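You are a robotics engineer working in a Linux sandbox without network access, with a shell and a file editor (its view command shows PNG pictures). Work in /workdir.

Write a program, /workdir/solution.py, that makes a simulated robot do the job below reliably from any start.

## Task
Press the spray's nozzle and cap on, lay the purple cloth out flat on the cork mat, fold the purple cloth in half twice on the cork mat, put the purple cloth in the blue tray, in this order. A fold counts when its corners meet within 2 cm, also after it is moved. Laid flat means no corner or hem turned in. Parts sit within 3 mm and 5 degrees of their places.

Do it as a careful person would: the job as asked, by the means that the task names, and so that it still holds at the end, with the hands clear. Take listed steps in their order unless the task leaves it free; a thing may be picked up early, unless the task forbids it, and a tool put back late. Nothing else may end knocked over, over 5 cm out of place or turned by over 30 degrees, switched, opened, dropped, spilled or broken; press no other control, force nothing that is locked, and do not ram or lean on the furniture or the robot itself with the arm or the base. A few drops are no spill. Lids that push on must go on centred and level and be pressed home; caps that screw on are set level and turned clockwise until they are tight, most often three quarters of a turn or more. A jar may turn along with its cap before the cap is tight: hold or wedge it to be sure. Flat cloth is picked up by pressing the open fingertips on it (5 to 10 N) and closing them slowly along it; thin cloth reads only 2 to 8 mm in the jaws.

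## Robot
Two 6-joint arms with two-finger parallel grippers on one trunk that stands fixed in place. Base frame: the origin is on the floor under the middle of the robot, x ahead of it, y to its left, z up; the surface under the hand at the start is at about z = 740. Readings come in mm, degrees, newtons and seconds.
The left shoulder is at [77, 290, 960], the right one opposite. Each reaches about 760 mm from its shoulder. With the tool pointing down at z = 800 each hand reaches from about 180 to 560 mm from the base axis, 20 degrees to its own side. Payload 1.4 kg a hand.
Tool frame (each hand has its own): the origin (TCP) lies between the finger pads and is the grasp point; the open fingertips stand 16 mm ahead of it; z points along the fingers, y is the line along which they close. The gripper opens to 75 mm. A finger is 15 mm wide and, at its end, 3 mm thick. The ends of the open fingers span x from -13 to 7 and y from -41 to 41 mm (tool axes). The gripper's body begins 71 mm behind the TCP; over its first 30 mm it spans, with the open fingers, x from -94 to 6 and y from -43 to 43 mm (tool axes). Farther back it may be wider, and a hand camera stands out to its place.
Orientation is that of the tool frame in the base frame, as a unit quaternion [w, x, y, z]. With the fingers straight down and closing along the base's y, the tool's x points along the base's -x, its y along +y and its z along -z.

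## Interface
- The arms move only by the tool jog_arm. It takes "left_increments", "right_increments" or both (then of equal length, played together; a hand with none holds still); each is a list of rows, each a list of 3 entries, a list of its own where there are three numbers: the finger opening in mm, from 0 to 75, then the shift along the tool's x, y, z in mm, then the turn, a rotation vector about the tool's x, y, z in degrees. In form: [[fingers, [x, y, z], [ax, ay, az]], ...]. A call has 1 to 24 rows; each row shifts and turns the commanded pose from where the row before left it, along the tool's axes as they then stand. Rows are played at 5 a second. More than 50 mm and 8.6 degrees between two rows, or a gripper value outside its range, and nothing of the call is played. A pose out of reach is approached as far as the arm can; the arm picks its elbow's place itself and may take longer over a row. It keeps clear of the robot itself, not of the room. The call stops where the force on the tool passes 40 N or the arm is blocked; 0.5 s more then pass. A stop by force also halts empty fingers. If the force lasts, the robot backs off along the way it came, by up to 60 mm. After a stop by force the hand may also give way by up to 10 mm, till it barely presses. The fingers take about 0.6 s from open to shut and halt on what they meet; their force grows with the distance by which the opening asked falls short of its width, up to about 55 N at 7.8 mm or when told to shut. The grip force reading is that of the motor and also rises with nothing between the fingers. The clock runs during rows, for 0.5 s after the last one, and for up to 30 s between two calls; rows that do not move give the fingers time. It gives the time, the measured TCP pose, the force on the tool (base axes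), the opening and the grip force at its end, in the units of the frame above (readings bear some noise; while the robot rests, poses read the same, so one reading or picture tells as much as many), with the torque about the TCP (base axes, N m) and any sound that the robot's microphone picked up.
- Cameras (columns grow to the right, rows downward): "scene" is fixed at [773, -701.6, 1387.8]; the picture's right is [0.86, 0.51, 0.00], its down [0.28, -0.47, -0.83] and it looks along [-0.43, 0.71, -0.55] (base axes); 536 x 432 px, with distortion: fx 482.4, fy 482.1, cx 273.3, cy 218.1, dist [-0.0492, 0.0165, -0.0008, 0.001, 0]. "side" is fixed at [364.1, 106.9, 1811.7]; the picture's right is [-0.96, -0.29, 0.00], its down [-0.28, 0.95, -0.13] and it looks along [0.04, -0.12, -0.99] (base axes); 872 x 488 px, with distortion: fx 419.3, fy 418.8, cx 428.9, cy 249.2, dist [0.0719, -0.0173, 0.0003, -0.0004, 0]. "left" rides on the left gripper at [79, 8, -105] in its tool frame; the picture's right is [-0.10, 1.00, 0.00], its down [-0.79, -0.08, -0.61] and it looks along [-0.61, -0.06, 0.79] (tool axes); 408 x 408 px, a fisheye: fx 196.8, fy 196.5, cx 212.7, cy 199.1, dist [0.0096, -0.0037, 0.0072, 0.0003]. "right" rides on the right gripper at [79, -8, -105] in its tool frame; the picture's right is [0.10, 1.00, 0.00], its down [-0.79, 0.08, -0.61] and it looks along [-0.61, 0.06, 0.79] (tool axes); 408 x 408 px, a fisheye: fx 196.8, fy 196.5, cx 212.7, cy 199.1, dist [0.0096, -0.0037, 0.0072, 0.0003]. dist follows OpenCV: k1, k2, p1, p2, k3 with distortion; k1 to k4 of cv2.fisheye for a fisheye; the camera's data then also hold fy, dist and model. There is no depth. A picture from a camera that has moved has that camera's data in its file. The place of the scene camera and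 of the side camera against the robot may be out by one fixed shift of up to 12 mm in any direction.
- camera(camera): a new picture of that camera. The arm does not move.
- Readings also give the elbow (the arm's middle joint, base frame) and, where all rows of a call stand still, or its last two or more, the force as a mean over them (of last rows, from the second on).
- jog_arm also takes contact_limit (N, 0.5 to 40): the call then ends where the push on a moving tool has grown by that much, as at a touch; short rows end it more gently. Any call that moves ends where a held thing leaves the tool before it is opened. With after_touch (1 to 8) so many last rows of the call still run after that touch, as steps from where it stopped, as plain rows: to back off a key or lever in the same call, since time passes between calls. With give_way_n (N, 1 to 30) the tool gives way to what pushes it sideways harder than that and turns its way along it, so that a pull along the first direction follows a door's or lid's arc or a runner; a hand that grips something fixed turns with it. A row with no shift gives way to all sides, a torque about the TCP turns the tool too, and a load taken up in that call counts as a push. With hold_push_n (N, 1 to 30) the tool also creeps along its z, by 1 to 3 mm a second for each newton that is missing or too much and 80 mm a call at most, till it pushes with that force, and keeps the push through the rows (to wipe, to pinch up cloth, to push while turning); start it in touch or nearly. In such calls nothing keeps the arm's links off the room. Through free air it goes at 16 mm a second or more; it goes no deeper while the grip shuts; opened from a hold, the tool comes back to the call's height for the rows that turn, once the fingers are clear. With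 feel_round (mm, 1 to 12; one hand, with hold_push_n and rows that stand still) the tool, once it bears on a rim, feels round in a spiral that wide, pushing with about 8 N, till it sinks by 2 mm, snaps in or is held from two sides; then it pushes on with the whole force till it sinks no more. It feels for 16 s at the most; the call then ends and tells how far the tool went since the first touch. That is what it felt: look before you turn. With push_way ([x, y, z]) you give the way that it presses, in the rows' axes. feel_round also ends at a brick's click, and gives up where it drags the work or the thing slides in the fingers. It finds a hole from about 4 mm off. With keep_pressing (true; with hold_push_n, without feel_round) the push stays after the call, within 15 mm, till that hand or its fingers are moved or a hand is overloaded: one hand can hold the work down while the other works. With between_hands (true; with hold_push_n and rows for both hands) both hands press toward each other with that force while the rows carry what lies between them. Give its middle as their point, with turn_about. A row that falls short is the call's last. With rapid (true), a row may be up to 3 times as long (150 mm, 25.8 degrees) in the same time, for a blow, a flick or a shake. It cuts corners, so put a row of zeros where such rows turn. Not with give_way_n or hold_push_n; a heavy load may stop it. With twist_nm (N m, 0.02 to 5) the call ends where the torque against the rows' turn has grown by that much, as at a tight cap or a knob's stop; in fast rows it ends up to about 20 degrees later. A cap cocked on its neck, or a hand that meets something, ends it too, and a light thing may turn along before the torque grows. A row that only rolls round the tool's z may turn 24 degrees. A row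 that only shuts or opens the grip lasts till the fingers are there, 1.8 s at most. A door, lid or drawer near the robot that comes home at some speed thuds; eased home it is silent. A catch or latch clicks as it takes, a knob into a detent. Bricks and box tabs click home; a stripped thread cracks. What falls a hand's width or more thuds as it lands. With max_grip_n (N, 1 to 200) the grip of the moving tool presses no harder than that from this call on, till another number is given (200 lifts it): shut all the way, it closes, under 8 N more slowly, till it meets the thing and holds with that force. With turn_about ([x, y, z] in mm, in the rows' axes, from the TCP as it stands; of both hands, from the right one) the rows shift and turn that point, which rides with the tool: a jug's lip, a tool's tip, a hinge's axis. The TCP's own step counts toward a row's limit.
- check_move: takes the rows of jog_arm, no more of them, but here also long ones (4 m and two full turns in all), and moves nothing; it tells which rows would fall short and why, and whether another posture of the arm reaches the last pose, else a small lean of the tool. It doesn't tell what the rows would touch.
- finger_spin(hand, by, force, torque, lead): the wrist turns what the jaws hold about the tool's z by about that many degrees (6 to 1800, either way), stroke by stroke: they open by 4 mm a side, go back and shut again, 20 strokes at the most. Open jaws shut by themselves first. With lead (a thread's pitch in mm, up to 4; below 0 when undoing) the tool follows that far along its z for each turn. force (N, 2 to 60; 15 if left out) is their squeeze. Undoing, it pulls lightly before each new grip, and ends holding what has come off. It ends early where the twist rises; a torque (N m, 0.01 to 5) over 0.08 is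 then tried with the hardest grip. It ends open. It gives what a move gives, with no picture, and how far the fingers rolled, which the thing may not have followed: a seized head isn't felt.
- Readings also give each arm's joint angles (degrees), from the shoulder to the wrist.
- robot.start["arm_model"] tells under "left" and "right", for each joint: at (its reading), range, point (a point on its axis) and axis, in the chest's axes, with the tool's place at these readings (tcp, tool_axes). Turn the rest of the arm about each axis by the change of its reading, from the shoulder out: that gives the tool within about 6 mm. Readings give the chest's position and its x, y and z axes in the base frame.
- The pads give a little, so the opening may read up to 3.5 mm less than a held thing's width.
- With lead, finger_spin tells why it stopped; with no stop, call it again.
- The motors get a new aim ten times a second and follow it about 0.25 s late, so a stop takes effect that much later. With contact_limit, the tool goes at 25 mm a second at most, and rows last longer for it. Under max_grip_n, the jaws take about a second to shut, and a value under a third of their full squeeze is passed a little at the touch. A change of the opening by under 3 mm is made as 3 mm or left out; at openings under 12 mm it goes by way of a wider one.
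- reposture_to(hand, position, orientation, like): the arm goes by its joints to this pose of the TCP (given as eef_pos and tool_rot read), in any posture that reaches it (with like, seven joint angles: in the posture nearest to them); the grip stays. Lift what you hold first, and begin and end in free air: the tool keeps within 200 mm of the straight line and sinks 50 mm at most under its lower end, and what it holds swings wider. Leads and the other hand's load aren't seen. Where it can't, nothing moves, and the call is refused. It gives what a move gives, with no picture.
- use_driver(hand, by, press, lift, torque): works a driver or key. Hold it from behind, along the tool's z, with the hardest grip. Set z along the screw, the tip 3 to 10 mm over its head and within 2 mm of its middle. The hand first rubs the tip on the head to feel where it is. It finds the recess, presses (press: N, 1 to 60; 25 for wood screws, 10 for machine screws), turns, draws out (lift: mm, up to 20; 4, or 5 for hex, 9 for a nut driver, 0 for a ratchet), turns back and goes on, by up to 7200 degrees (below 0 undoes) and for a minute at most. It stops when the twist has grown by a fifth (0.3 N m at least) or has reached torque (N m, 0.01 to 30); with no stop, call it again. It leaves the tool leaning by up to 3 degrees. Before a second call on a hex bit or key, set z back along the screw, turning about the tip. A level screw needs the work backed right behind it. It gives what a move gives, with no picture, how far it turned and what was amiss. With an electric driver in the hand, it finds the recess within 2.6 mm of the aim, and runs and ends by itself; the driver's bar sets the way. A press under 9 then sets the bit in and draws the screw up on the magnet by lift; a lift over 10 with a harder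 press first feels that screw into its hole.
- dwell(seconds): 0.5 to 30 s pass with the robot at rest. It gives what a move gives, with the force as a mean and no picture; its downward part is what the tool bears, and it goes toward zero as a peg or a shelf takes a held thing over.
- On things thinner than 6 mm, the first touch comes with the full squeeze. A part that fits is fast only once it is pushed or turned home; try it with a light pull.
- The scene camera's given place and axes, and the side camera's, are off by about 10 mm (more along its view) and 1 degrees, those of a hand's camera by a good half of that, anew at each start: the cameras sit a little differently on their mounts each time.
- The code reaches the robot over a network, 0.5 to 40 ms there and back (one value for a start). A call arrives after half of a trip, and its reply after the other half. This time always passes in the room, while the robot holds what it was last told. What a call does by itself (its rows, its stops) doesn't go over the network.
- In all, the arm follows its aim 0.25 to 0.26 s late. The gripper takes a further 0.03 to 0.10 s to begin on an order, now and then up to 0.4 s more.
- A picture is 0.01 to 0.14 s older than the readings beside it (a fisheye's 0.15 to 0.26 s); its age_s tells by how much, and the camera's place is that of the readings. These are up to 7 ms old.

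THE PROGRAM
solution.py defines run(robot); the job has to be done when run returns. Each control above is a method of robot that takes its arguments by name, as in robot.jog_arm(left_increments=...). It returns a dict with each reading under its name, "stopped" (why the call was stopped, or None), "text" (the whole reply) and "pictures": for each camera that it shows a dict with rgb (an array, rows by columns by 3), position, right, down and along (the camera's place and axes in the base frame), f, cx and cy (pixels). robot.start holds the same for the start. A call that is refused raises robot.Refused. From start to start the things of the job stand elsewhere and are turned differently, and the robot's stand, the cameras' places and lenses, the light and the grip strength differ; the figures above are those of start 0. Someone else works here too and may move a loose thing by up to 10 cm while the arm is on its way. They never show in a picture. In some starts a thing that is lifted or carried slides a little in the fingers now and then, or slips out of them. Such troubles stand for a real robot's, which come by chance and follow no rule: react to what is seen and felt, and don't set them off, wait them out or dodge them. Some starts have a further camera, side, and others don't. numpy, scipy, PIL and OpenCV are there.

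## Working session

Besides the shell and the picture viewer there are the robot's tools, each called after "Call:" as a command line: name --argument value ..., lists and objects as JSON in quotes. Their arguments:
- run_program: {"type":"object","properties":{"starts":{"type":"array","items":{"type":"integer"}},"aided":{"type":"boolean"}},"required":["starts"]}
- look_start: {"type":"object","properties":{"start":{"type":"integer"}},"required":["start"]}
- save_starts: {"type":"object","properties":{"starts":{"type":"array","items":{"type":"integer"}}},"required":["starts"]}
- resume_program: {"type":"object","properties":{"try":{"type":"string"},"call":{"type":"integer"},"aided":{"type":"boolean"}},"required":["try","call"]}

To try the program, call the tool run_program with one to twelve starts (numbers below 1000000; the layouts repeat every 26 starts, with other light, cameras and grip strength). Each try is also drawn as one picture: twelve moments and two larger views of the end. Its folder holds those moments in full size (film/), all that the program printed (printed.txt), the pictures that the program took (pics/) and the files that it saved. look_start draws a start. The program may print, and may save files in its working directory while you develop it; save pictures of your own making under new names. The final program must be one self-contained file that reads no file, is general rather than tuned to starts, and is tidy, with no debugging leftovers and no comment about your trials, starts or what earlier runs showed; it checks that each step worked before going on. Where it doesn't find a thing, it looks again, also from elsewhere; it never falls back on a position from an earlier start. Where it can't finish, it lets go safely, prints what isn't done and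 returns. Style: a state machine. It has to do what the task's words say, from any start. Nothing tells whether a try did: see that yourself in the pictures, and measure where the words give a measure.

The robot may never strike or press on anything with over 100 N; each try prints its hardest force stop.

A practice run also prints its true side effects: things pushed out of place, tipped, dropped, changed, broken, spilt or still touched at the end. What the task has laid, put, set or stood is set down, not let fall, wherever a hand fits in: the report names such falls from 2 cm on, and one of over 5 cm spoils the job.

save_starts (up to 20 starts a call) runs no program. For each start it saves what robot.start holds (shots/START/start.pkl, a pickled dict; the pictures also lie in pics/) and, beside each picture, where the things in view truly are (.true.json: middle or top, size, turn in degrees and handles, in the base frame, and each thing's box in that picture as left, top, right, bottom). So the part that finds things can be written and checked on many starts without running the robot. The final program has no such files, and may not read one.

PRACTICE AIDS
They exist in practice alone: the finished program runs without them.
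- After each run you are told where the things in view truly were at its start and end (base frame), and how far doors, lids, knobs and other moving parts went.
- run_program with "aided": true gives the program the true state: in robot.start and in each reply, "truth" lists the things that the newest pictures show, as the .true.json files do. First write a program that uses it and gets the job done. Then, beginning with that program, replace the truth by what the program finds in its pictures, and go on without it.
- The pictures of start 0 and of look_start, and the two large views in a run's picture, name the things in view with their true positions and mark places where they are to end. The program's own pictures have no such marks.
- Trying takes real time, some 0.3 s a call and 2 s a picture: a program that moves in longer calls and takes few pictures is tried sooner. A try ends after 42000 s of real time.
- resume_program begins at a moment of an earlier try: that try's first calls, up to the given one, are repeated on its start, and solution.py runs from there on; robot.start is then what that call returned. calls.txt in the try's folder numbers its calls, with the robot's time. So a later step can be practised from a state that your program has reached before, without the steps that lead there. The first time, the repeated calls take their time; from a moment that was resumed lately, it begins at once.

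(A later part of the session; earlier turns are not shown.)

```bash
cd /workdir && cat src/spray.py
```

```text
# ---------------------------------------------------------------- handling the spray's parts

HOLD = vec(2.0, 0.0, 9.0)
FINE_YAWS, FINE_TILTS = (grid.ravel() for grid in np.meshgrid(np.arange(-180.0, 180.0, 5.0), np.arange(-50.0, 58.0, 2.5)))
FINE = tool_axes(FINE_YAWS, FINE_TILTS)


def outward(arm, point):
    return heading(point - arm.kin.base)


def clash(posts, points, clear):
    """Whether points come near a post."""
    hit = np.zeros(points.shape[:-1], bool)
    for place, radius, top in posts.values():
        hit |= (norm((points - place)[..., :2]) < radius + clear) & (points[..., 2] < top + 3.0)
    return hit


def other_posts(rig, part):
    return {name: post for name, post in rig.posts.items() if name != part.name}


def peek(arm, point, yaw, distance=170.0):
    """A close view of a point, as near as may be along a heading, past the bottle."""
    origin = arm.model.camera_mount()[0]
    options = []
    for more in (0.0, 50.0, 110.0, 180.0):
        points = point - POSTURES @ (origin + (distance + more) * vec(-0.36, 0.0, 0.93))
        cost = np.abs(wrap(YAWS - yaw)) + np.abs(TILTS - 25.0) + 0.25 * more + strain(arm, points, POSTURES, (0.0, -25.0))
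        sight = point + (points + POSTURES @ origin - point) * np.linspace(0.1, 0.9, 9)[:, None, None]
        for place, radius, top in arm.rig.posts.values():
            if norm((place - point)[:2]) > radius:
                cost += 150.0 * ((norm((sight - place)[..., :2]) < radius + 16.0) & (sight[..., 2] < top + 10.0)).any(0)
        cost += 1000.0 * ((points[:, 2] - lowest_tip(POSTURES) < 820.0) | (finger_room(arm.rig.posts, points - UP * 10.0, POSTURES) < 15.0))
        options.append((cost.min(), points[cost.argmin()], POSTURES[cost.argmin()]))
    cost, *pose = min(options, key=lambda option: option[0])
    if cost > 1000.0:
        raise Failed("the hand cannot get a close view")
    glide(arm.rig, {arm: pose})
    return arm.look()


def close_in(arm, part, goal, axes, opening=None):
    """Come straight down to a pose that goes with a part, placing the part against the hand on the way."""
    glide(arm.rig, {arm: (goal() + UP * 70.0, axes)}, None if opening is None else {arm: [opening]})
    for height in (70.0, 30.0, 0.0):
        if height < 70.0:
            arm.move(goal() + UP * height, axes, step=15.0)
        view = arm.look()
        view.origin, view.axes = arm.model.camera(arm.q)
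        steep = unit(view.origin - part.centre)[2] > 0.55 or height == 70.0
        fitted = type(part)(part.centre, part.axis).fit([view], (2.5, 1.0, 0.3, 0.1), np.eye(3)[:2] if steep else [axes[:, 1], UP])
        log('      close', part.name, fitted.centre, round(fitted.agreement(view), 2), steep)
        if fitted.agreement(view) > part.least:
            part.centre, part.axis = fitted.centre, fitted.axis
        elif not height:
            raise Failed(f"the {part.name} is not where it was seen")
    return view


def across_sight(arm, part, view):
    """Two directions across a view's line of sight to a part."""
    return [arm.axes[:, 1], np.cross(arm.axes[:, 1], unit(part.centre - view.origin))]


def grasp_poses(arm, part, axes):
    """Poses that straddle a part, and what each costs. At the end of the arm's reach they take its near end."""
    tip = at_height(part.centre, part.centre[2] - part.height + (part.hold if part.upright else 3.0))
    others = other_posts(arm.rig, part)
    middle = tip_pose(tip, axes, HOLD)[0]
    points = np.array([middle, middle + 2.0 * UP - along(outward(arm, tip)) * (3.0 if part.upright else 0.3 * part.length)])
    cost = strain(arm, points, np.array([axes, axes]), (0.0, 30.0), -2.0, others) + [[0.0], [120.0]]
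    cost += 3.0 * np.maximum(np.degrees(np.arcsin(axes[:, 2, 0])) - 30.0, 0.0)
    for side in (-1.0, 1.0):
        for spot in (vec(3.0, side * (part.radius + 10.0), 14.0), vec(-3.0, side * (part.radius + 14.0), -5.0)):
            cost += 300.0 * clash(others, points + axes @ spot, 8.0)
    return points[cost.argmin(0), np.arange(len(axes))], cost.min(0)


def grasp(arm, part, axes):
    """Close the fingers on a part and lift it. The arm then knows the part's place in the tool's frame."""
    def goal():
        return grasp_poses(arm, part, axes[None])[0][0]

    endwise = abs(part.axis @ axes[:, 1])
    opening = 2.0 * part.radius + 16.0 + (part.length - part.radius) * endwise
    close_in(arm, part, lambda: goal() + UP * (part.height + 14.0), axes, opening)
    del arm.rig.posts[part.name]
    height = arm.sink(goal(), axes, 4.0, 3.0)[1]
    view = arm.glimpse()
    part.fit([view], (0.4, 0.1), across_sight(arm, part, view))
    log('   grasp', part.centre, round(part.agreement(view), 2), arm.point - goal())
    if height > goal()[2] + 7.0 or part.agreement(view) < 0.25:
        raise Failed(f"the fingers did not come down round the {part.name}")
    for again in (True, True, False):
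        arm.fingers(0.0, 4, max_grip_n=part.grip)
        view = arm.glimpse()
        if abs(arm.width + 1.5 - (part.length if endwise > 0.7 else 2.0 * part.radius)) > 4.0:
            raise Failed(f"the fingers missed the {part.name}")
        part.centre = part.centre + ((arm.point - part.centre) @ arm.axes[:, 1]) * arm.axes[:, 1]
        part.fit([view], (0.6, 0.3, 0.1), across_sight(arm, part, view)[1:])
        miss = at_height(goal() - arm.point, 0.0)
        log('   edge', miss @ axes[:, 0])
        if not again or miss @ axes[:, 0] < 3.0:
            break
        # At the pads' edge the part would spring out under a push: take it again.
        arm.fingers(opening, 3)
        arm.shift(miss + UP * 2.0)
        arm.sink(at_height(goal(), height), axes, 4.0)
    arm.held = type(part)(arm.axes.T @ (part.centre - arm.point), arm.axes.T @ part.axis)
    arm.held.clear = part.agreement(view)
    log('   closed', arm.width, round(part.agreement(view), 2), arm.held.centre)
    arm.shift(UP * 60.0, step=15.0)


def follow_slide(arm, view):
    """Note how far the held part has slid down in the fingers. Returns whether it still sits straight in them."""
    held = arm.held
    if arm.width < 2.0 * held.radius - 5.0:
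        arm.held = None
        raise Failed(f"the {held.name} slipped out of the fingers")
    part = type(held)(arm.point + arm.axes @ held.centre, arm.axes @ held.axis).fit([view], (1.5, 0.5, 0.1), [UP])
    log('      slid', arm.axes.T @ (part.centre - arm.point) - held.centre, round(part.agreement(view), 2))
    held.centre = arm.axes.T @ (part.centre - arm.point)
    return part.agreement(view) > 0.6 * held.clear


def free_spot(rig, part):
    """A handy spot for a part on the mat's right half, clear of the other parts."""
    others = other_posts(rig, part)
    spots = rig.mat.centre + np.array([(x, y, 0.0) for x in np.arange(-140.0, 141.0, 20.0) for y in np.arange(-150.0, 1.0, 25.0)])
    return spots[(norm(spots[:, :2] - [390.0, -160.0]) + 500.0 * clash(others, spots, 110.0)
                  + 500.0 * clash(others, spots, 50.0)).argmin()]


def set_down(arm, spot, axes):
    """Put the held part on a spot of the bench and draw the hand up."""
    height = type(arm.held)(spot, axes @ arm.held.axis).height
    over_bottle(arm, spot)
    glide(arm.rig, {arm: (spot + UP * (height + 45.0) - axes @ arm.held.centre, axes)})
    follow_slide(arm, arm.glimpse())
    goal = spot + UP * height - axes @ arm.held.centre
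    arm.move(goal + UP * 14.0, axes, step=12.0)
    arm.sink(goal - UP * 8.0, axes, 3.0, 2.0)
    let_go(arm)


def put_aside(arm):
    """Stand the held part on a free spot, the same way up as it is held. Returns the spot."""
    spot, turns = free_spot(arm.rig, arm.held), np.arange(-180.0, 180.0, 10.0)
    axes = rot(2, turns) @ arm.axes
    points = spot + UP * arm.held.length / 2 - axes @ arm.held.centre
    set_down(arm, spot, axes[(strain(arm, points, axes, (0.0, 50.0)) + 0.1 * np.abs(turns)).argmin()])
    return spot


def let_go(arm):
    arm.play([arm.pose] * 3, np.linspace(arm.width, min(arm.width + 20.0, OPEN), 4)[1:])
    arm.held = None
    arm.shift(UP * 50.0, step=12.0)


def turn_over(arm, part):
    """Take a part to a free spot and stand it on its open end, or else lay it so that it can be stood up next."""
    spot = free_spot(arm.rig, part)
    askew = np.degrees(np.arcsin(np.abs(FINE[:, :, 1] @ part.axis).clip(0.0, 1.0)))
    costs = grasp_poses(arm, part, FINE)[1] + np.minimum(askew, 110.0 - askew) * 4.0
    point = spot + UP * (part.length / 2 + 2.0)
    places = strain(arm, np.tile(point, (len(FINE), 1)), FINE, (0.0, 50.0), posts=other_posts(arm.rig, part))
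    picks, puts = np.argsort(costs)[:300], np.flatnonzero(places < 1000.0)
    after = np.einsum("pij,gj->gpi", FINE[puts], part.axis @ FINE[picks])
    standing = np.degrees(np.arccos(np.clip(-after[..., 2], -1.0, 1.0))) * 15.0 + 2000.0 * (askew[picks, None] > 8.0)
    lying = 400.0 + np.abs(after[..., 2]) * 2000.0 + np.abs(wrap(heading(after) - outward(arm, spot)))
    total = costs[picks, None] + places[puts] + np.minimum(standing, lying)
    pick, put = np.unravel_index(total.argmin(), total.shape)
    log('   turn', part.name, yt(FINE[picks[pick]]), yt(FINE[puts[put]]), total.min(), costs[picks[pick]], after[pick, put])
    if costs[picks[pick]] > 1000.0:
        raise Failed(f"the {part.name} is out of reach")
    grasp(arm, part, FINE[picks[pick]])
    set_down(arm, spot, FINE[puts[put]])
    return type(part)(spot + UP * 15.0, after[pick, put])


def over_bottle(arm, goal):
    """Lift the hand over the bottle's height if the bottle is near its way."""
    way = arm.point + np.linspace(0.0, 1.0, 20)[:, None] * at_height(goal - arm.point, 0.0)
    if clash(arm.rig.posts, way - UP * 50.0, 70.0).any():
        arm.move(at_height(arm.aimed[0], 925.0), step=20.0)


def pressing_costs(arm, bottle, height, axes):
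    """Costs of postures for pushing down on the bottle with the fingertips at a height over its foot.

    The push should pass near the wrist's soft joints, the elbow be well bent and the camera see the label."""
    points = tip_pose(bottle.foot + UP * height, axes, HOLD)[0]
    cost = strain(arm, points, axes, (0.0, 45.0), posts={"bottle": (bottle.centre, 22.0, bottle.foot[2] + 90.0)})
    _, _, wrist, hand = arm.kin.chain(arm.kin.inverse(points, axes))[:4]
    out = along(outward(arm, hand))
    cost += 0.5 * np.hypot(((points - wrist) * out).sum(-1), ((points - hand) * np.cross(UP, out)).sum(-1))
    cost += 2.0 * np.maximum(50.0 - arm.model.joints(points + UP * 25.0, axes)[:, 2], 0.0)
    cost += 2.0 * np.maximum(np.abs(wrap(heading(axes[:, :, 0]) - heading(bottle.front))) - 100.0, 0.0)
    return cost + 1000.0 * (axes[:, 2, 0] > 0.0)


def push_on(arm, bottle):
    """Centre the held part over the bottle and push it home, trying spots round about. Returns whether it went on."""
    def over(height):
        return bottle.foot + UP * (height + held.length / 2) - axes @ held.centre

    held = arm.held
    upright = np.abs(FINE @ held.axis + UP).max(1)
    axes = FINE[(pressing_costs(arm, bottle, held.seat + held.hold, FINE) + 3000.0 * upright).argmin()]
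    axes = from_rotvec(np.degrees(np.cross(UP, axes @ held.axis))) @ axes
    log('   push', yt(axes), heading(bottle.front))
    over_bottle(arm, bottle.centre)
    view = close_in(arm, bottle, lambda: over(held.entry + 18.0), axes)
    ahead, clear, way = unit(np.cross(axes[:, 1], UP)), bottle.agreement(view), 0.0
    for nudge in (0.0, 2.0, 3.5, -1.8, -3.5, 1.0):
        if not follow_slide(arm, view):
            return False
        goal = over(held.seat - 6.0) + ahead * nudge * way
        misalign(arm, held, bottle)
        push, touch, snapped = arm.sink(goal, axes, 3.5, 2.5)
        log('   touched', touch - over(held.entry)[2])
        # A touch that comes early means that the bottle is nearer to the camera than it seemed.
        way = way or np.sign(over(held.entry + 1.5)[2] - touch)
        if push and not snapped:
            push, height, snapped = arm.sink(goal, axes, 18.0, 2.0, onward=True)
            if not snapped and push > 14.0 and goal[2] + 0.4 < height < max(touch - 1.5, over(held.guided)[2]):
                snapped = arm.sink(goal, axes, 29.0, 2.0, onward=True)[2]
        log('   pushed', nudge * way, arm.force[2], arm.point[2] - touch, arm.point[2] - over(held.seat)[2], snapped)
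        st('pushed', held.name, 'bottle')
        if snapped:
            return True
        arm.play([arm.pose])
        arm.shift(UP * 16.0, step=6.0)
        if Bottle(bottle.centre + UP * 6.0).fit([arm.glimpse()], (2.5, 0.8), [UP]).centre[2] > bottle.centre[2] + 7.0:
            log('   hangs')
            arm.sink(goal, axes, 30.0, 2.0)
            return True
        arm.move(over(held.entry + 24.0), axes, step=8.0)
        arm.sink(over(held.entry + 16.0), axes, 4.0, 3.0)
        view = arm.glimpse()
        if bottle.fit([view], (1.0, 0.3, 0.1)).agreement(view) < 0.5 * clear:
            raise Failed("the bottle has moved")
    return False


def press_home(arm, bottle, kind):
    """Press on a part that sits too high on the bottle with the shut fingertips."""
    def over(height):
        return tip_pose(bottle.foot + UP * (height + kind.length), axes, vec(4.0, 0.0, 15.0))[0]

    axes = FINE[pressing_costs(arm, bottle, kind.seat + kind.length, FINE).argmin()]
    close_in(arm, bottle, lambda: over(kind.entry + 16.0), axes, 0.0)
    arm.sink(over(kind.seat - 6.0), axes, 32.0, 2.0)
    arm.play([arm.pose])
    arm.shift(UP * 50.0, step=12.0)
```

```bash
cd /workdir && cat src/job.py src/main.py; cat tools/dev.sh
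```

```text
# ---------------------------------------------------------------- the job

class Job:
    """The state machine. Each state does one step, checks it and returns the next state."""

    # Places over the mat's middle (x, y outward, z) and postures (yaw, tilt, lean) from which a hand sees the mat.
    SIGHTS = [(-80, 250, 250, -20, 0, 0), (-20, 150, 200, -60, 15, 0), (40, 130, 185, 20, 25, 10), (-60, 110, 130, -90, -15, 10),
              (-60, 120, 230, 40, -10, -15), (60, 200, 220, -30, 35, 0), (-110, 170, 185, -30, 10, -20)]
    # Places (x, y from the mat's middle) and postures (yaw, tilt) from which the right hand sees the spray's parts.
    LOOKOUTS = [(-150, -230, -15, 0), (-40, -330, 35, 20), (0, -150, -45, 20), (60, -200, -10, 35), (-100, -100, 0, 10),
                (-100, -380, 60, -5), (-140, -140, -70, -15)]
    # Limits for a fold's measure, which allows for the pile's height. In the tray it also has to leave room for hidden corners.
    MEET_ONCE, MEET_ON_MAT, MEET_IN_TRAY = 18.0, 22.5, 16.5
    SECONDS = 26000.0

    def __init__(self, robot):
        self.rig, self.deadline = Rig(robot), time.monotonic() + self.SECONDS
        self.left, self.right = self.rig.arms
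        self.loose = [Nozzle, Cap]
        self.bottle = self.part = self.seen = self.hold = self.goal = self.pile = self.bearing = None
        self.apart, self.pressed = np.inf, False
        self.held_last, self.areas = [], []
        self.visits, self.setbacks, self.recheck = {}, 0, self.locate_tray

    def count(self, name, most):
        """Count one more go at something, and give up if there have been too many."""
        self.visits[name] = self.visits.get(name, 0) + 1
        if self.visits[name] > most:
            raise GiveUp(f"{name} did not work in {most} goes")
        return self.visits[name]

    def calibrate(self):
        """Find the mat, and fit both arms' models and the fixed cameras to it."""
        rig = self.rig
        self.count("finding the mat", 3)
        rig.mat = rig.mat or Mat.find([View(rig.picture(name)) for name in rig.fixed])
        if rig.mat is None:
            raise Failed("the mat is not to be seen")
        middle = vec(np.clip(rig.mat.centre[0], 420.0, 470.0), *rig.mat.centre[1:])
        glide(rig, {arm: home(arm) for arm in rig.arms}, {arm: [OPEN] for arm in rig.arms})
        for arm in rig.arms:
            side = arm.kin.sign
            for x, y, z, yaw, tilt, lean in self.SIGHTS:
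                pose = middle + vec(x, side * y, z), tool_axes(side * yaw, tilt, side * lean)
                if arm.margin(*pose) > 2.0:
                    glide(rig, {arm: pose})
                    arm.look()
            glide(rig, {arm: home(arm)})
            if len(arm.model.poses) < 4:
                raise Failed(f"the {arm.side} hand's camera does not show the mat")
        return self.find_parts

    def find_parts(self):
        """Look over the bench for the bottle and the loose parts."""
        rig, arm, kind = self.rig, self.right, self.loose[0]
        self.count(f"putting the {kind.name} on", 16)
        views = [rig.look("scene")]
        views = views if rig.fixed["scene"] is not None else []
        wanted = [each for each in (Cap, Bottle, Nozzle) if each in self.loose + [Bottle] and not isinstance(arm.held, each)]
        rig.posts = {}
        for x, y, yaw, tilt in self.LOOKOUTS:
            pose = vec(max(min(rig.mat.centre[0], 500.0) + x, 290.0), rig.mat.centre[1] + y, 985.0), tool_axes(yaw, tilt)
            if strain(arm, *pose) < 1000.0:
                glide(rig, {arm: pose}, None if arm.held else {arm: [OPEN]})
                views.append(arm.look())
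            if len(views) > 3:
                found = {}
                for each in wanted:
                    found[each] = each.find(views, rig.mat, [part for part in found.values() if part])
                if all(found.values()):
                    break
        st('found', 'bottle', 'nozzle', 'cap')
        rig.posts = {part.name: part.post for part in found.values() if part}
        if found[Bottle] is None:
            raise Failed("the bottle is not to be seen standing on the bench")
        self.bottle, self.part = found[Bottle], found.get(kind)
        self.bottle.orient(views)
        return self.push_part if arm.held else self.inspect_part if self.part else self.check_part

    def inspect_part(self):
        """See from close by how the part rests. If neither end of a lying part shows, one will once it is stood up."""
        arm, part, views = self.right, self.part, []
        out = outward(arm, part.centre)
        for turn in (-35.0, 35.0, None, 90.0, -90.0):
            turn = wrap(2.0 * (heading(self.part.axis) - out)) / 2.0 if turn is None else turn
            views.append(peek(arm, part.centre, out + turn))
            if len(views) > 1:
                self.part = type(part).rested(views, self.rig.mat, part.centre, (3.5, 1.5, 0.5, 0.2))
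                log('   inspect', self.part.centre, self.part.axis, [round(self.part.agreement(view), 2) for view in views])
                st('seen', part.name)
                if max(self.part.agreement(view) for view in views[-2:]) < 0.6:
                    raise Failed(f"the {part.name} is not where it was seen")
                if self.part.orient(views):
                    break
        self.rig.posts[part.name] = self.part.post
        return self.take_part if self.part.axis[2] < -0.7 else self.turn_part

    def turn_part(self):
        self.count(f"standing the {self.part.name} up", 16)
        self.part = turn_over(self.right, self.part)
        return self.inspect_part

    def take_part(self):
        """Pick the standing part up with a tilt of the hand that also suits the push."""
        arm, part = self.right, self.part
        picks = grasp_poses(arm, part, FINE)[1] + 0.1 * np.abs(wrap(FINE_YAWS - outward(arm, part.centre)))
        puts = pressing_costs(arm, self.bottle, part.seat + part.hold, FINE)
        costs = picks + puts.reshape(-1, 72).min(1).repeat(72) + np.abs(FINE_TILTS - 10.0)
        log('   take', yt(FINE[costs.argmin()]), costs.min(), picks[costs.argmin()])
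        awkward = costs.min() > puts.min() + 100.0 or FINE_TILTS[costs.argmin()] > max(FINE_TILTS[puts.argmin()], 10.0) + 6.0
        if awkward and norm(part.centre - free_spot(self.rig, part)) > 80.0:
            self.count(f"fetching the {part.name}", 8)
            grasp(arm, part, FINE[(picks + np.abs(FINE_TILTS - 10.0)).argmin()])
            self.part = type(part)(put_aside(arm) + UP * part.height)
            return self.inspect_part
        grasp(arm, part, FINE[costs.argmin()])
        return self.push_part

    def push_part(self):
        if not push_on(self.right, self.bottle):
            put_aside(self.right)
            raise Failed("the part did not go on the bottle")
        let_go(self.right)
        return self.check_part

    def check_part(self):
        """Measure how high the part sits on the bottle."""
        arm, bottle, kind = self.right, self.bottle, self.loose[0]
        views = [peek(arm, bottle.foot + UP * 80.0, outward(arm, bottle.centre) + turn) for turn in (55.0, -55.0)]
        bottle.fit(views, (3.0, 1.0, 0.3, 0.1))
        self.rig.posts["bottle"] = bottle.post
        seat = bottle.foot + UP * (kind.seat + kind.length / 2)
        part = kind(seat + UP * 8.0, -UP).fit(views, (3.5, 1.0, 0.3, 0.1), [UP])
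        proud = part.centre[2] - seat[2]
        log('RESULT', kind.name, part.centre - seat, [round(each.agreement(view), 2) for view in views for each in (part, bottle)])
        st('end', kind.name, 'bottle')
        if max(part.agreement(view) for view in views) < 0.45:
            raise Failed(f"the {kind.name} is not on the bottle")
        if proud > 1.8 and self.count(f"pressing the {kind.name} home", 99) <= 3:
            press_home(arm, bottle, kind)
            return self.check_part
        if proud > 3.0:
            raise GiveUp(f"the {kind.name} sits {proud:.0f} mm too high")
        self.loose.pop(0)
        return self.find_parts if self.loose else self.locate_tray

    def locate_tray(self):
        self.count("finding the tray", 4)
        self.rig.tray, self.setbacks = find_tray(self.rig), 0
        return self.look_at_cloth

    def shun_bottle(self, margin):
        place, radius, top = self.bottle.post
        self.rig.posts = {"bottle": (place, radius + margin, top + margin / 2.0 - Cap.length),
                          "cap": (place, Cap.radius + margin, top + margin / 2.0)}

    def on_mat(self, points, margin=18.0):
        return (np.abs(self.rig.mat.local(points)) < MAT_HALF + margin).all()

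    def near_holds(self, quad):
        return {arm: Hold.on(quad, along(0.0), along(-90.0 * arm.kin.sign)) for arm in self.rig.arms}

    def look_at_cloth(self):
        """Tell from the cloth's outline whether it lies flat on the mat, or else how to open it further."""
        if time.monotonic() > self.deadline:
            raise GiveUp("the time is used up")
        self.recheck = self.look_at_cloth
        self.shun_bottle(22.0)
        seen = self.seen = survey(self.rig)
        quad = Quad(seen)
        show(seen, quad, 'look')
        if self.setbacks > 5:
            self.setbacks = 0
            return self.fetch_cloth
        leeway = min(sum(area > 0.9 for area in self.areas), 4)
        straight = quad.sides.min() > SIDE - 20.0 - leeway and max(quad.gaps.max(), quad.wobble) < 15.5 + 1.5 * leeway
        if straight and seen.area > 0.928 - 0.002 * leeway and self.on_mat(quad.corners, 10.0) and rake_postures(self.near_holds(quad))[2] < 1000.0:
            self.held_last, self.areas = [], []
            return self.fold_first
        self.areas.append(seen.area)
        stuck = len(self.areas) > 4 and max(self.areas[-4:]) < min(max(self.areas[:-4]) + 0.03, 0.88)
        tired = len(self.areas) > (15 if seen.area > 0.8 else 10)
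        heaped, away = seen.area < 0.22, np.abs(self.rig.mat.local(seen.centre)).max() > 170.0
        return self.fetch_cloth if stuck or tired or heaped or away else self.spread_cloth

    def fetch_cloth(self):
        """Bring the cloth to the mat with one hand, which also shakes its folds out."""
        self.held_last, self.areas = [], []
        corners = sorted(self.seen.corners, key=lambda corner: norm(corner.point - self.rig.mat.centre) + corner.angle)
        tried = max(self.setbacks - 2, 0)
        fetch(self.rig, self.seen, corners[tried:] + corners[:tried])
        return self.look_at_cloth

    def spread_cloth(self):
        """Spread the cloth from two corners. While it stays doubled, pinch farther in, which takes the upper layer alone."""
        doubled = len(self.areas) > 1 and self.areas[-1] < min(self.areas[-2] + 0.05, 0.72)
        draw('spread')
        if doubled:
            return self.spread_from(self.seen.corners, 46.0, 44.0)
        return self.spread_from(self.seen.corners, *((20.0, 36.0) if self.seen.area > 0.66 else (26.0, 44.0)), by_edges=True)

    def spread_from(self, corners, depth, opening, by_edges=False):
        rig = self.rig
        across = sum(area > 0.8 for area in self.areas) in (3, 6)
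        grips = choose_grips(rig, self.seen, corners, self.held_last, depth, by_edges, across)
        if grips is None:
            return self.fetch_cloth
        tips, postures, holds = grips
        mark(tips, 0, holds)
        self.held_last = list(tips.values())
        if holds:
            self.held_last = spread_by_edges(rig, self.seen, holds)
        else:
            self.held_last = spread_by_pinches(rig, self.seen, tips, postures, opening)
        return self.look_at_cloth

    def fold_first(self):
        """Fold the near edge onto the far one, and leave the strip at the near side of the mat."""
        rig, quad = self.rig, Quad(self.seen)
        before(); draw('fold1')
        self.shun_bottle(8.0)
        holds = self.near_holds(quad)
        take(rig, self.seen, holds)
        goals = {arm: Hold.on(quad, along(180.0), hold.side, hold.depth) for arm, hold in holds.items()}
        fold_away(rig, holds, goals, max(quad.corners[:, 0].max() - strip_edge(rig), 0.0))
        log('   GOALS', [np.r_[g.corner[:2], g.way[:2], g.side[:2]].round(2).tolist() for g in goals.values()])
        self.setbacks = 0
        return self.check_first

    def check_first(self):
        """Where one half juts out beyond the other, the outline is wider or longer than half the cloth."""
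        self.recheck = self.check_first
        self.seen = survey(self.rig)
        quad = Quad(self.seen)
        show(self.seen, quad, 'fold1')
        short, long = np.sort(quad.sides).reshape(2, 2)
        if self.setbacks > 2:
            return self.start_over("the once folded cloth's end could not be taken", self.open_strip)
        if not (self.on_mat(quad.corners) and 132.0 < short[0] and short[1] < 162.0 and SIDE - 17.0 < long[0] and long[1] < SIDE + 14.0):
            return self.start_over("the first fold's corners do not meet", self.open_strip)
        for bearing, limit in ((-45.0, self.MEET_ONCE), (45.0, self.MEET_ONCE + 12.0)):
            found = pile_at(self.rig, quad, bearing)
            log('   APART1', bearing, round(found.spread))
            if found.spread > limit + self.leniency:
                return self.start_over("the first fold's corners do not meet", self.open_strip)
        return self.take_end

    def open_strip(self):
        """Spread the once folded cloth from the corners of its upper half."""
        return self.spread_from([corner for corner in self.seen.corners if corner.point[0] > self.seen.centre[0]], 36.0, 44.0)

    def open_square(self):
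        """Shake the twice folded cloth out from the loose corner of its top layer."""
        loose = along(-45.0 if self.on_mat(self.seen.centre) else -110.0)
        fetch(self.rig, self.seen, sorted(self.seen.corners, key=lambda corner: -corner.point @ loose), 42.0)
        return self.look_at_cloth

    def take_end(self):
        """Take the strip's left end by its loose corners."""
        draw('fold2')
        self.hold = Hold.on(Quad(self.seen), along(-90.0), along(180.0), Hold.DEPTH, 16.0)
        self.goal = Hold.on(Quad(self.seen), along(90.0), along(180.0), Hold.DEPTH + 1.0, 16.0)
        self.goal.sight(self.seen.views)
        take_pair(self.rig, self.seen, self.hold)
        return self.fold_second

    def fold_second(self):
        """Fold the strip's left end onto its right one."""
        fold_across(self.rig, self.hold, self.goal)
        self.setbacks, self.pressed = 0, False
        log('   GOAL2', [np.r_[g.corner[:2], g.way[:2], g.side[:2]].round(2).tolist() for g in (self.hold, self.goal)])
        return self.check_second

    def measure(self, bearing):
        """Measure how far apart the four corners lie, which point to a bearing. The outline tells of corners that are hidden."""
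        quad = Quad(self.seen)
        self.pile, self.apart = None, np.inf
        if 125.0 < quad.sides.min() and quad.sides.max() < 195.0:
            self.pile = pile_at(self.rig, quad, bearing)
            hems, _, crease, ends = np.roll(quad.sides, -norm(quad.corners - self.pile.hold.corner).argmin())
            too_long = max((hems + crease) / 2.0 - 143.5, hems - 149.0, ends - 151.0)
            misshapen = max(np.ptp(quad.sides) - 6.0, quad.wobble + 6.0)
            self.apart = max(self.pile.apart, too_long, misshapen)
        log('   APART', ints([self.pile.spread, self.pile.apart, self.apart]) if self.pile else None); pile('measured')

    @property
    def leniency(self):
        """How much is added to the limits for a fold when little time is left to make a better one."""
        return np.interp(self.deadline - time.monotonic(), (1000.0, 1800.0, 3300.0, 7000.0, 9000.0), (20.0, 7.5, 4.0, 2.5, 0.0))

    def check_second(self):
        self.recheck = self.check_second
        self.seen = survey(self.rig)
        show(self.seen, Quad(self.seen), 'fold2')
        self.measure(-45.0)
        if self.pile and self.pile.spread < self.MEET_ON_MAT and self.pile.apart > self.MEET_IN_TRAY and not self.pressed:
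            return self.press_corners
        if self.on_mat(self.seen.points) and self.apart < self.MEET_ON_MAT + self.leniency:
            return self.stow_cloth
        return self.start_over("the second fold's corners do not meet", self.open_square)

    def press_corners(self):
        self.pressed = True
        draw('press')
        press_down(self.rig, self.pile)
        return self.check_second

    def stow_cloth(self):
        rig = self.rig
        rig.tray = find_tray(rig)
        draw('stow')
        way = take_apex(rig, self.seen, self.left, min(self.setbacks, 3))
        self.setbacks, self.recheck = 0, self.look_at_cloth
        self.bearing = tow(rig, self.left, way)
        return self.check_tray

    def check_tray(self):
        """See that the cloth lies inside the tray and is still folded."""
        rig = self.rig
        self.recheck = self.check_tray
        views = list(over_tray(rig, [(30.0, 230.0, 25.0), (20.0, 370.0, -10.0)]))
        seen = outline_in(views, self.seen.plan, Tray.FLOOR + 3.0)
        if seen is None:
            return self.start_over("the cloth is not in the tray", self.look_at_cloth)
        self.seen = seen
        show(seen, Quad(seen), 'tray'); log('   inside', np.abs(rig.tray.local(seen.points)).max(0), ints(rig.tray.local(Quad(seen).corners)), round(self.bearing))
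        self.measure(self.bearing)
        if np.abs(rig.tray.local(seen.points)).max() < Tray.HALF + 8.0 and self.apart < self.MEET_IN_TRAY + self.leniency:
            return self.finish
        return self.start_over("the cloth does not lie folded in the tray", self.open_square)

    def start_over(self, reason, state):
        print(f"{reason}: laying it out again")
        self.held_last, self.areas, self.recheck = [], [], self.look_at_cloth
        return state

    def finish(self):
        glide(self.rig, {arm: home(arm) for arm in self.rig.arms})
        if self.apart < 20.0:
            print("The nozzle and the cap are on, and the cloth lies in the tray, folded twice.")
        else:
            print("Not done: the cloth lies folded in the tray, but its corners were not seen to meet within 2 cm.")

    def recover(self):
        """Get the hands clear after a step that did not work, and start again from what is to be seen."""
        rig = self.rig
        if any(len(arm.model.poses) < 4 for arm in rig.arms):
            return self.calibrate
        if not self.loose:
            self.put_cloth_down()
        for arm in rig.arms:
            if arm.held is None and arm.width < 30.0:
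                arm.fingers(arm.width + 20.0, 3)
            if arm.point[2] < 940.0:
                arm.move(at_height(arm.point, min(arm.point[2] + 100.0, 950.0)), arm.axes, step=15.0)
        if rig.tray and self.setbacks > 5:
            self.recheck = self.look_at_cloth
        return self.find_parts if self.loose else self.recheck

    def put_cloth_down(self):
        """Lay down a cloth that is still held."""
        arms = holding(self.rig)
        if len(arms) == 2 or arms and self.setbacks > 5:
            self.rig.play({arm: path(arm.aimed, tip_pose(at_height(tip_of(arm.aimed), MAT_Z + 25.0), arm.aimed[1]), 20.0) for arm in arms})
            release(self.rig, arms)
        elif arms:
            other = self.left if arms[0] is self.right else self.right
            glide(self.rig, {other: home(other)}, {other: [OPEN]})
            drape(self.rig, arms[0])

    def stand_down(self, reason):
        """Let go of everything safely and tell what is left undone."""
        try:
            if self.right.held is not None:
                put_aside(self.right)
            self.recover()
        except (Failed, self.rig.robot.Refused) as trouble:
            print(f"The hands could not be got clear: {trouble}")
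        undone = [f"the {kind.name} is not on" for kind in self.loose] + ["the cloth does not lie folded twice in the tray"]
        print(f"Not done: {', '.join(undone)} ({reason}).")


def run(robot):
    job = Job(robot)
    state = job.calibrate
    try:
        while state is not None:
            try:
                state = state()
            except (Failed, robot.Refused, *UNREADABLE) as trouble:
                print(f"{state.__name__}: {trouble}")
                job.count("recovering", 150)
                job.setbacks += 1
                state = job.recover
    except GiveUp as reason:
        job.stand_down(reason)
#!/bin/bash
# usage: dev.sh "python settings"   (dev build of the state machine)
cd /workdir; (cat src/kin.py src/view.py src/calib.py src/arm.py src/plan.py src/parts.py src/spray.py src/clothsee.py src/cloth.py src/fold.py src/pile.py src/job.py src/main.py src/dev.py src/exp_base.py src/exp_job.py src/exp_fold3.py src/exp_fold4.py src/exp_fold5.py $EXTRA; echo "STOP=();CHECK=()"; echo "$1") > solution.py; python3 -m py_compile solution.py
```

```bash
cd /workdir && ls old30; for f in arm spray cloth job; do diff old30/$f.py src/$f.py; done; cat src/arm.py
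```

```text
arm.py
calib.py
cloth.py
clothsee.py
final.py
fold.py
job.py
kin.py
main.py
parts.py
pile.py
plan.py
spray.py
view.py
115,117c115,116
<             recent = self.unloaded[-8:] or [self.force[2]]
<             push = self.force[2] - np.median(recent)
<             if push < np.clip(np.ptp(recent) + 1.5, 3.0, 6.0):
---
>             push = self.force[2] - np.median(self.unloaded[:3] or [self.force[2]])
>             if push < 3.0:
169d168
<     points, costs = grasp_poses(arm, part, FINE)
171c170
<     costs = costs + np.minimum(askew, 110.0 - askew) * 4.0
---
>     costs = grasp_poses(arm, part, FINE)[1] + np.minimum(askew, 110.0 - askew) * 4.0
227c226
<         _, touch, snapped = arm.sink(goal, axes, 3.5, 2.5)
---
>         push, touch, snapped = arm.sink(goal, axes, 3.5, 2.5)
231c230
<         if not snapped:
---
>         if push and not snapped:
233,234c232,233
<         if not snapped and push > 14.0 and height < max(touch - 1.5, over(held.guided)[2]):
<             push, height, snapped = arm.sink(goal, axes, 29.0, 2.0, onward=True)
---
>             if not snapped and push > 14.0 and goal[2] + 0.4 < height < max(touch - 1.5, over(held.guided)[2]):
>                 snapped = arm.sink(goal, axes, 29.0, 2.0, onward=True)[2]
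66c66
< def stroke(rig, shifts, openings, push):
---
> def stroke(shifts, openings, push):
89c89
<     stroke(rig, shifts or dict.fromkeys(tips, np.zeros(3)), (opening, SHUT), 7.0)
---
>     stroke(shifts or dict.fromkeys(tips, np.zeros(3)), (opening, SHUT), 7.0)
94c94
<         stroke(rig, {arm: np.zeros(3)}, (opening, SHUT), 10.0)
---
>         stroke({arm: np.zeros(3)}, (opening, SHUT), 10.0)
275c275
<                     options.append((unlike + 0.06 * cost + (0.1 - 0.9 * across) * abs(turn) + pinched * (holds is None), unlike, tips, postures, holds))
---
>                     options.append((unlike + 0.06 * cost + (0.1 - 0.9 * across) * abs(turn) + pinched * (holds is None), tips, postures, holds))
332c332
<     stroke(rig, {arm: arm.kin.sign * gathered(arm.axes, along(90.0)) + way * gathered(arm.axes, along(0.0)) for arm in tips}, (SHUT, opening), 4.0)
---
>     stroke({arm: arm.kin.sign * gathered(arm.axes, along(90.0)) + way * gathered(arm.axes, along(0.0)) for arm in tips}, (SHUT, opening), 4.0)
210,211c210,211
<         unlike, tips, postures, holds = grips
<         mark(tips, unlike, holds)
---
>         tips, postures, holds = grips
>         mark(tips, 0, holds)

# ---------------------------------------------------------------- arms

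class Failed(Exception):
    """A step did not work; the message says what was seen or felt."""


class GiveUp(Exception):
    """The job cannot be finished; the message says why."""


# What the fits raise on a picture that shows too little.
UNREADABLE = (ValueError, IndexError)


def path(start, end, step=30.0, turn=7.0):
    """Evenly spaced poses on the straight way from one pose to another, without the first."""
    spin = to_rotvec(start[1].T @ end[1])
    count = int(np.ceil(max(1.0, norm(end[0] - start[0]) / step, norm(spin) / turn)))
    return [(start[0] + (end[0] - start[0]) * k / count, start[1] @ from_rotvec(spin * k / count))
            for k in range(1, count + 1)]


class Arm:
    """One arm. Its point and axes are the true pose of the tool, as far as the model knows it."""

    LINK_GIVE = vec(0.04, 0.04, 0.05, 0.5, 0.7, 0.7)
    MOTOR_GIVE = vec(0.15, 0.125, 0.125, 1.8, 2.2, 2.5)

    def __init__(self, rig, side, start):
        self.rig, self.side = rig, side
        self.kin = Kinematics(start["arm_model"][side], start["chest position"])
        self.read(start)
        camera = View(start["pictures"][side])
        point, axes = self.aim = self.kin.forward(self.q)
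        self.model = TrueArm(self.kin, (axes.T @ (camera.origin - point), axes.T @ camera.axes))
        self.grip = min(self.width, OPEN)
        self.held, self.unloaded = None, []

    def read(self, reply):
        angles = np.delete(np.array(reply[self.side + "_joint angles"], float), 2)
        self.q = self.kin.inverse(np.array(reply[self.side + "_eef_pos"], float), self.kin.forward(angles)[1])
        if np.abs(self.q - angles).max() > 1.0:
            self.q = angles
        self.width = reply[self.side + "_grip_width"]
        self.force = np.array(reply.get(self.side + "_mean force") or reply[self.side + "_ft_force"], float)

    @property
    def pose(self):
        return self.model.tool(self.q)

    @property
    def point(self):
        return self.pose[0]

    @property
    def axes(self):
        return self.pose[1]

    @property
    def aimed(self):
        """The true pose that the motors are told to hold."""
        return self.model.tool(self.kin.inverse(*self.aim))

    def resync(self, lost, exact=False):
        """Keep the notion of the commanded pose near the measured one: stops and limits change it."""
        point, axes = self.kin.forward(self.q)
        miss, turn = point - self.aim[0], to_rotvec(self.aim[1].T @ axes)
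        share = 1.0 if lost else 0.0 if exact else 1.0 if norm(miss) > 20.0 or norm(turn) > 6.0 else 0.15
        self.aim = self.aim[0] + share * miss, self.aim[1] @ from_rotvec(share * turn)

    def margin(self, point, axes):
        return self.kin.margin(self.model.joints(point, axes))

    def rows(self, poses, grips):
        """Rows that take the commanded pose through true poses, and the commanded pose after each."""
        rows, aims = [], [self.aim]
        for pose, grip in zip(poses, grips):
            point, axes = aims[-1]
            goal = aims[-1] if pose is None else self.kin.forward(self.model.joints(*pose))
            shift, turn = axes.T @ (goal[0] - point), to_rotvec(axes.T @ goal[1])
            shift, turn = shift / max(1.0, norm(shift) / 49.0), turn / max(1.0, norm(turn) / 8.5)
            rows.append([float(np.clip(grip, 0.0, OPEN)), shift.tolist(), turn.tolist()])
            aims.append((point + axes @ shift, axes @ from_rotvec(turn)))
        return rows, aims[1:]

    def play(self, poses, grips=None, **options):
        return self.rig.play({self: poses}, None if grips is None else {self: grips}, **options)

    def move(self, point, axes=None, step=30.0, grip=None, **options):
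        start = self.aimed
        poses = path(start, (np.asarray(point, float), start[1] if axes is None else axes), step)
        return self.play(poses, None if grip is None else [grip] * len(poses), **options)

    def shift(self, by, **options):
        return self.move(self.aimed[0] + by, **options)

    def sink(self, goal, axes, most=3.0, step=2.5, onward=False):
        """Go straight down to a point in short steps, or till the push passes most (N), gives way or something snaps.

        Under a push the soft joints would swing the tool aside, so the command leads against that.
        It starts in free air unless it goes onward from a touch. Returns the push, the height and whether it snapped."""
        self.unloaded = self.unloaded if onward else []
        point, push, peak, snapped = self.point, 3.0 * onward, 0.0, False
        for _ in range(70):
            give = vec(0.0, 0.0, -np.clip(point[2] - goal[2], 0.5, step), 0.0, 0.0, 0.0)
            if push:
                give = self.kin.deflection(self.q, self.LINK_GIVE + self.MOTOR_GIVE)
                give *= -min(3.0, 4.0 / give[2])
            lean = to_rotvec(axes @ self.axes.T) - self.kin.deflection(self.q, self.LINK_GIVE)[3:] * push
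            lean *= 0.25 * (norm(lean) > 1.5)
            aside = at_height(goal - point, 0.0) * (0.8 if push else 0.45)
            aimed = self.aimed
            stopped = self.play([(aimed[0] + give[:3] + aside, from_rotvec(give[3:] + lean) @ aimed[1]), None, None], exact=True, pushing=True)
            push = self.force[2] - np.median(self.unloaded[:3] or [self.force[2]])
            if push < 3.0:
                self.unloaded.append(self.force[2])
                push = 0.0
            point = self.point + self.kin.deflection(self.q, self.LINK_GIVE)[:3] * push
            peak, snapped = max(peak, push), "snap" in str(self.rig.reply.get("heard"))
            log('      sink', round(push, 1), point - goal, self.force, snapped)
            if snapped or stopped or push > most or peak > max(push + 6.0, 9.0) or point[2] < goal[2] + 0.4:
                break
            if push and norm((point - goal)[:2]) > 7.0:
                break
        return push, point[2], snapped

    def fingers(self, opening, rows=1, **options):
        openings = np.linspace(min(self.width, OPEN), opening, rows + 1)[1:]
        return self.play([None] * rows, openings, **options)

    def glimpse(self):
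        """The hand camera's view, placed by the arm's model alone: best for seeing things against the hand."""
        if not self.rig.at_rest:
            self.play([None] * 2)
            self.rig.at_rest = True
        view = View(self.rig.picture(self.side))
        view.origin, view.axes = self.model.camera(self.q)
        return view

    def look(self):
        """The hand camera's view, placed by the mat. A view from a new posture also refines the model."""
        view = self.glimpse()
        if len(self.model.poses) < 80 and all(np.abs(pose[0] - self.q).max() > 5.0 for pose in self.model.poses):
            self.model.learn(view, self.q, self.width, self.rig.mat)
        view.origin, view.axes = self.model.camera(self.q)
        self.rig.mat.locate(view, (0.25, 1.5))
        return view


class Rig:
    """The robot: both arms and the fixed cameras."""

    def __init__(self, robot):
        self.robot = robot
        self.left, self.right = self.arms = [Arm(self, side, robot.start) for side in ("left", "right")]
        self.fixed = {name: None for name in ("scene", "side") if name in robot.start["pictures"]}
        self.mat = self.tray = None
        self.posts, self.at_rest = {}, False

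    def picture(self, name):
        return self.robot.camera(camera=name)["pictures"][name]

    def look(self, name):
        """A fixed camera's view, placed by the mat the first time that it shows the mat well."""
        view = View(self.picture(name))
        if self.fixed[name] is not None:
            view.origin, view.axes = self.fixed[name]
        elif self.mat.locate(view, (1.0, 15.0)) is not None:
            self.fixed[name] = view.origin, view.axes
        view.placed = self.fixed[name] is not None
        return view

    def play(self, poses, grips=None, exact=False, pushing=False, **options):
        """Play poses (None: stay) and openings for one arm or both. Returns why it stopped, if that was a slip or came of pushing."""
        grips, self.at_rest = grips or {}, False
        count = max(len(p) for p in poses.values())
        plans = {}
        for arm, way in poses.items():
            openings = list(grips.get(arm, [arm.grip]))
            plans[arm] = arm.rows(list(way) + [None] * (count - len(way)), openings + openings[-1:] * count)
        for first in range(0, count, 24):
            rows = {arm.side + "_increments": plan[0][first:first + 24] for arm, plan in plans.items()}
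            self.reply = self.robot.jog_arm(**rows, **options)
            for arm in self.arms:
                arm.read(self.reply)
            for arm, (played, aims) in plans.items():
                last = min(first + 24, count) - 1
                arm.grip, arm.aim = played[last][0], aims[last]
                arm.resync(bool(self.reply["stopped"]) or "hold_push_n" in options, exact)
            stopped = self.reply["stopped"]
            if stopped and not pushing and "left the tool" not in stopped:
                raise Failed(stopped)
            if stopped:
                return stopped
        return None
```

```bash
cd /workdir && cat src/parts.py
```

```text
# ---------------------------------------------------------------- seeing the spray's parts

def teal(image):
    """How far green and blue stand above red, and the pixels of the label's and cap's colour."""
    red, green, blue = np.moveaxis(image, -1, 0)
    rise = np.minimum(green, blue) - red
    return rise, (rise > 0.27 * green + 0.012) & (np.abs(blue - green) < 0.6 * rise)


def black(image):
    """How dark each pixel is, and the pixels of the nozzle's colour."""
    return -0.35 * np.minimum(image[..., 0], 1.0), (image.max(-1) < 0.42) & (np.ptp(image, axis=-1) < 0.12)


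def at_pixels(image, pixels):
    pixels = pixels.astype(np.float32).reshape(-1, pixels.shape[-2], 2)
    return cv2.remap(image.astype(np.float32), pixels[..., 0], pixels[..., 1], cv2.INTER_CUBIC, borderMode=cv2.BORDER_REPLICATE)


class Cylinder:
    """A round part of one colour, fitted to its outline in any number of views."""

    solid = True

    def __init__(self, centre, axis=UP):
        self.centre, self.axis = np.array(centre, float), axis

    def contour(self, view):
        """Points on the outline, with their outward normals and lengths in the picture."""
        height = (view.origin - self.centre) @ self.axis
        eye = view.origin - self.centre - height * self.axis
        edge, half = np.arccos(self.radius / max(norm(eye), self.radius)), self.length / 2
        upper = 2 * np.pi - edge if self.solid and height > half else -edge
        lower = edge - 2 * np.pi if self.solid and height < -half else edge
        legs = [(edge, -half, edge, half), (edge, half, upper, half), (-edge, half, -edge, -half), (-edge, -half, lower, -half)]
        angle, offset = np.vstack([np.linspace(leg[:2], leg[2:], 16, endpoint=False) for leg in legs]).T[..., None]
        points = self.centre + offset * self.axis + self.radius * (
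            np.cos(angle) * unit(eye) + np.sin(angle) * np.cross(self.axis, unit(eye)))
        pixels = view.project(points)
        normals = (np.roll(pixels, -1, 0) - np.roll(pixels, 1, 0))[:, ::-1] * [0.5, -0.5]
        return points, unit(normals) * np.sign((normals * (pixels - pixels.mean(0))).sum()), norm(normals)

    def scale(self, view):
        return view.focal[0] / norm(self.centre - view.origin)

    def scores(self, view, contrast, shifts, step):
        """How well the outline lies on the colour's edge, for each shift of the part."""
        points, normals, lengths = self.contour(view)
        pixels, reach = view.project(points + shifts[:, None]), 0.8 + step * self.scale(view)
        rise = sum(at_pixels(contrast, pixels - gap * normals) - at_pixels(contrast, pixels + gap * normals)
                   for gap in (reach, 0.45 * reach))
        return np.tanh(np.maximum(rise, 0.0) / 0.5) @ lengths

    def fit(self, views, steps=(1.0, 0.3, 0.1), ways=np.eye(3)[:2]):
        """Slide the part along some ways, and turn it if it lies on its side, till its outline fits the views."""
        contrasts = [self.colour(view.image)[0] for view in views]
        grid = (np.indices([9] * len(ways)).reshape(len(ways), -1).T - 4) @ np.array(ways)
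        grid = grid[np.argsort(norm(grid))]
        for step in steps:
            turns = [0.0] if self.upright else vec(0, -1, 1, -2, 2, -3, 3) * (25.0 if step > 3.0 else 3.0 * step)
            tried = [type(self)(self.centre, rot(2, turn) @ self.axis) for turn in turns]
            scores = np.array([sum(part.scores(view, contrast, grid * step, step) for view, contrast in zip(views, contrasts))
                               for part in tried])
            turn, shift = np.unravel_index(scores.argmax(), scores.shape)
            self.centre, self.axis, self.score = self.centre + grid[shift] * step, tried[turn].axis, scores.max()
        return self

    def agreement(self, view):
        """The share of the outline that has the part's colour inside it and an edge on it."""
        points, normals, lengths = self.contour(view)
        contrast, mask = self.colour(view.image)
        pixels, gap = view.project(points), 1.0 + 0.8 * self.scale(view)
        inside, outside = pixels - gap * normals, pixels + gap * normals
        good = (at_pixels(contrast, inside) - at_pixels(contrast, outside) > 0.045) & (at_pixels(mask, inside - 0.5 * gap * normals) > 0.5)
        return float((good & view.shows(pixels))[0] @ lengths / lengths.sum())

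    @property
    def upright(self):
        return abs(self.axis[2]) > 0.7

    @property
    def height(self):
        """The middle's height over what the part rests on."""
        return self.length / 2 if self.upright else self.radius

    @property
    def post(self):
        radius = self.radius if self.upright else np.hypot(self.radius, self.length / 2)
        return self.centre, radius, self.centre[2] + self.height

    @classmethod
    def rested(cls, views, mat, place, steps):
        """The part near a place on the bench, standing or lying, whichever fits the views better."""
        parts = [cls(place, axis) for axis in cls.attitudes]
        for part in parts:
            for some in (steps[:2], steps[2:]):
                part.centre[2] = mat.ground(part.centre) + part.height
                part.fit(views, some)
        return max(parts, key=lambda part: part.score * (cls.favour if part.upright else 1.0))

    @classmethod
    def find(cls, views, mat, others=()):
        """The best fit among the patches of the part's colour and size on the bench, or None."""
        found, tried = [], []
        for view in views:
            _, _, stats, middles = cv2.connectedComponentsWithStats(cls.colour(view.image)[1].astype(np.uint8))
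            for area, middle in zip(stats[1:, 4], middles[1:]):
                seed = cls(view.on_plane(middle, TABLE_Z + cls(np.zeros(3)).height))
                size = area / seed.scale(view) ** 2 / (2.0 * cls.radius * cls.length)
                if (0.1 < size < 2.5 and area > 12 and mat.near(seed.centre)
                        and all(norm(seed.centre - place) > cls.radius for place in tried)):
                    tried.append(seed.centre)
                    found.append(cls.rested(views, mat, seed.centre, (cls.radius / 3.2, 2.0, 1.0, 0.5)))
        found = [part for part in found if all(norm((part.centre - other.centre)[:2]) > 0.9 * (cls.radius + other.radius) for other in others)]
        support = [np.sort([part.agreement(view) for view in views])[-2:].mean() for part in found]
        log('   find', cls.__name__, [(p.centre.round(1).tolist(), round(float(s), 2)) for p, s in zip(found, support)])
        return found[int(np.argmax(support))] if found and max(support) > cls.enough else None


class Bottle(Cylinder):
    """The bottle, known by its label."""

    name, radius, length, height, enough, least = "bottle", 21.2, 60.5, 43.5, 0.29, 0.15
    colour, attitudes, favour, solid = staticmethod(teal), [UP], 1.0, False

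    @property
    def foot(self):
        return self.centre - UP * self.height

    @property
    def post(self):
        return self.centre, self.radius + 1.0, self.foot[2] + 132.0

    def orient(self, views):
        """Find the way that the label faces. It goes two thirds of the way round."""
        normals = along(np.arange(0.0, 360.0, 10.0))
        points = self.centre + normals * self.radius + UP * np.linspace(-26.0, 26.0, 7)[:, None, None]
        votes, seen = 0.0, 0.0
        for view in views:
            facing = np.maximum(normals @ unit(view.origin - self.centre), 0.0) * view.shows(view.project(self.centre))
            votes = votes + facing * (np.minimum(2.0 * at_pixels(teal(view.image)[1], view.project(points)).mean(0), 1.0) - 0.5)
            seen = seen + facing
        matches = np.tanh(4.0 * (normals @ normals.T + 0.47)) @ (votes / (seen + 0.2))
        self.front = unit(np.exp(2.0 * (matches - matches.max())) @ normals)


class Fitting(Cylinder):
    """A part that is pushed on the bottle. Once it is oriented, its axis points out of its open end.

    Heights of its rim on the bottle: near the top (entry), surely on its way (guided) and home (seat).
    The fingertips take it at a height (hold) over its rim."""

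    attitudes = [-UP, along(0.0)]

    def orient(self, views):
        """Tell the open end by the shade inside its rim. Returns whether a view showed an end well enough."""
        votes = 0.0
        for view in views:
            eye = unit(view.origin - self.centre)
            facing, near = eye @ self.axis, unit(eye - (eye @ self.axis) * self.axis)
            if abs(facing) * self.scale(view) * self.bore > 0.9 + self.bore / 6 and self.agreement(view) > 0.7:
                face = self.centre + np.sign(facing) * self.axis * self.length / 2
                ring = along(np.arange(0.0, 360.0, 30.0))[:, :2] @ [near, np.cross(self.axis, near)]
                shade, light = (np.median(at_pixels(view.image[..., 1], view.project(face + radius * ring)))
                                for radius in (0.4 * self.bore, self.rim))
                votes += np.sign(facing) * np.clip(self.dark - shade / light, -0.2, 0.2)
                log('      end', round(facing, 2), round(self.scale(view), 2), round(shade / light, 2))
        self.axis = self.axis * (-1.0 if votes < 0.0 else 1.0)
        return abs(votes) > 0.12 or (self.upright and votes == 0.0)


class Nozzle(Fitting):
    name, radius, length, bore, rim, dark, enough, least, favour = "nozzle", 7.0, 16.0, 2.5, 4.5, 0.43, 0.6, 0.35, 1.08
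    entry, guided, seat, hold, grip = 112.0, 109.0, 106.3, 3.5, 55.0
    colour = staticmethod(black)


class Cap(Fitting):
    name, radius, length, bore, rim, dark, enough, least, favour = "cap", 13.0, 36.0, 12.0, 11.6, 0.72, 0.65, 0.4, 1.0
    entry, guided, seat, hold, grip = 116.0, 101.0, 92.0, 16.0, 30.0
    colour = staticmethod(teal)
```

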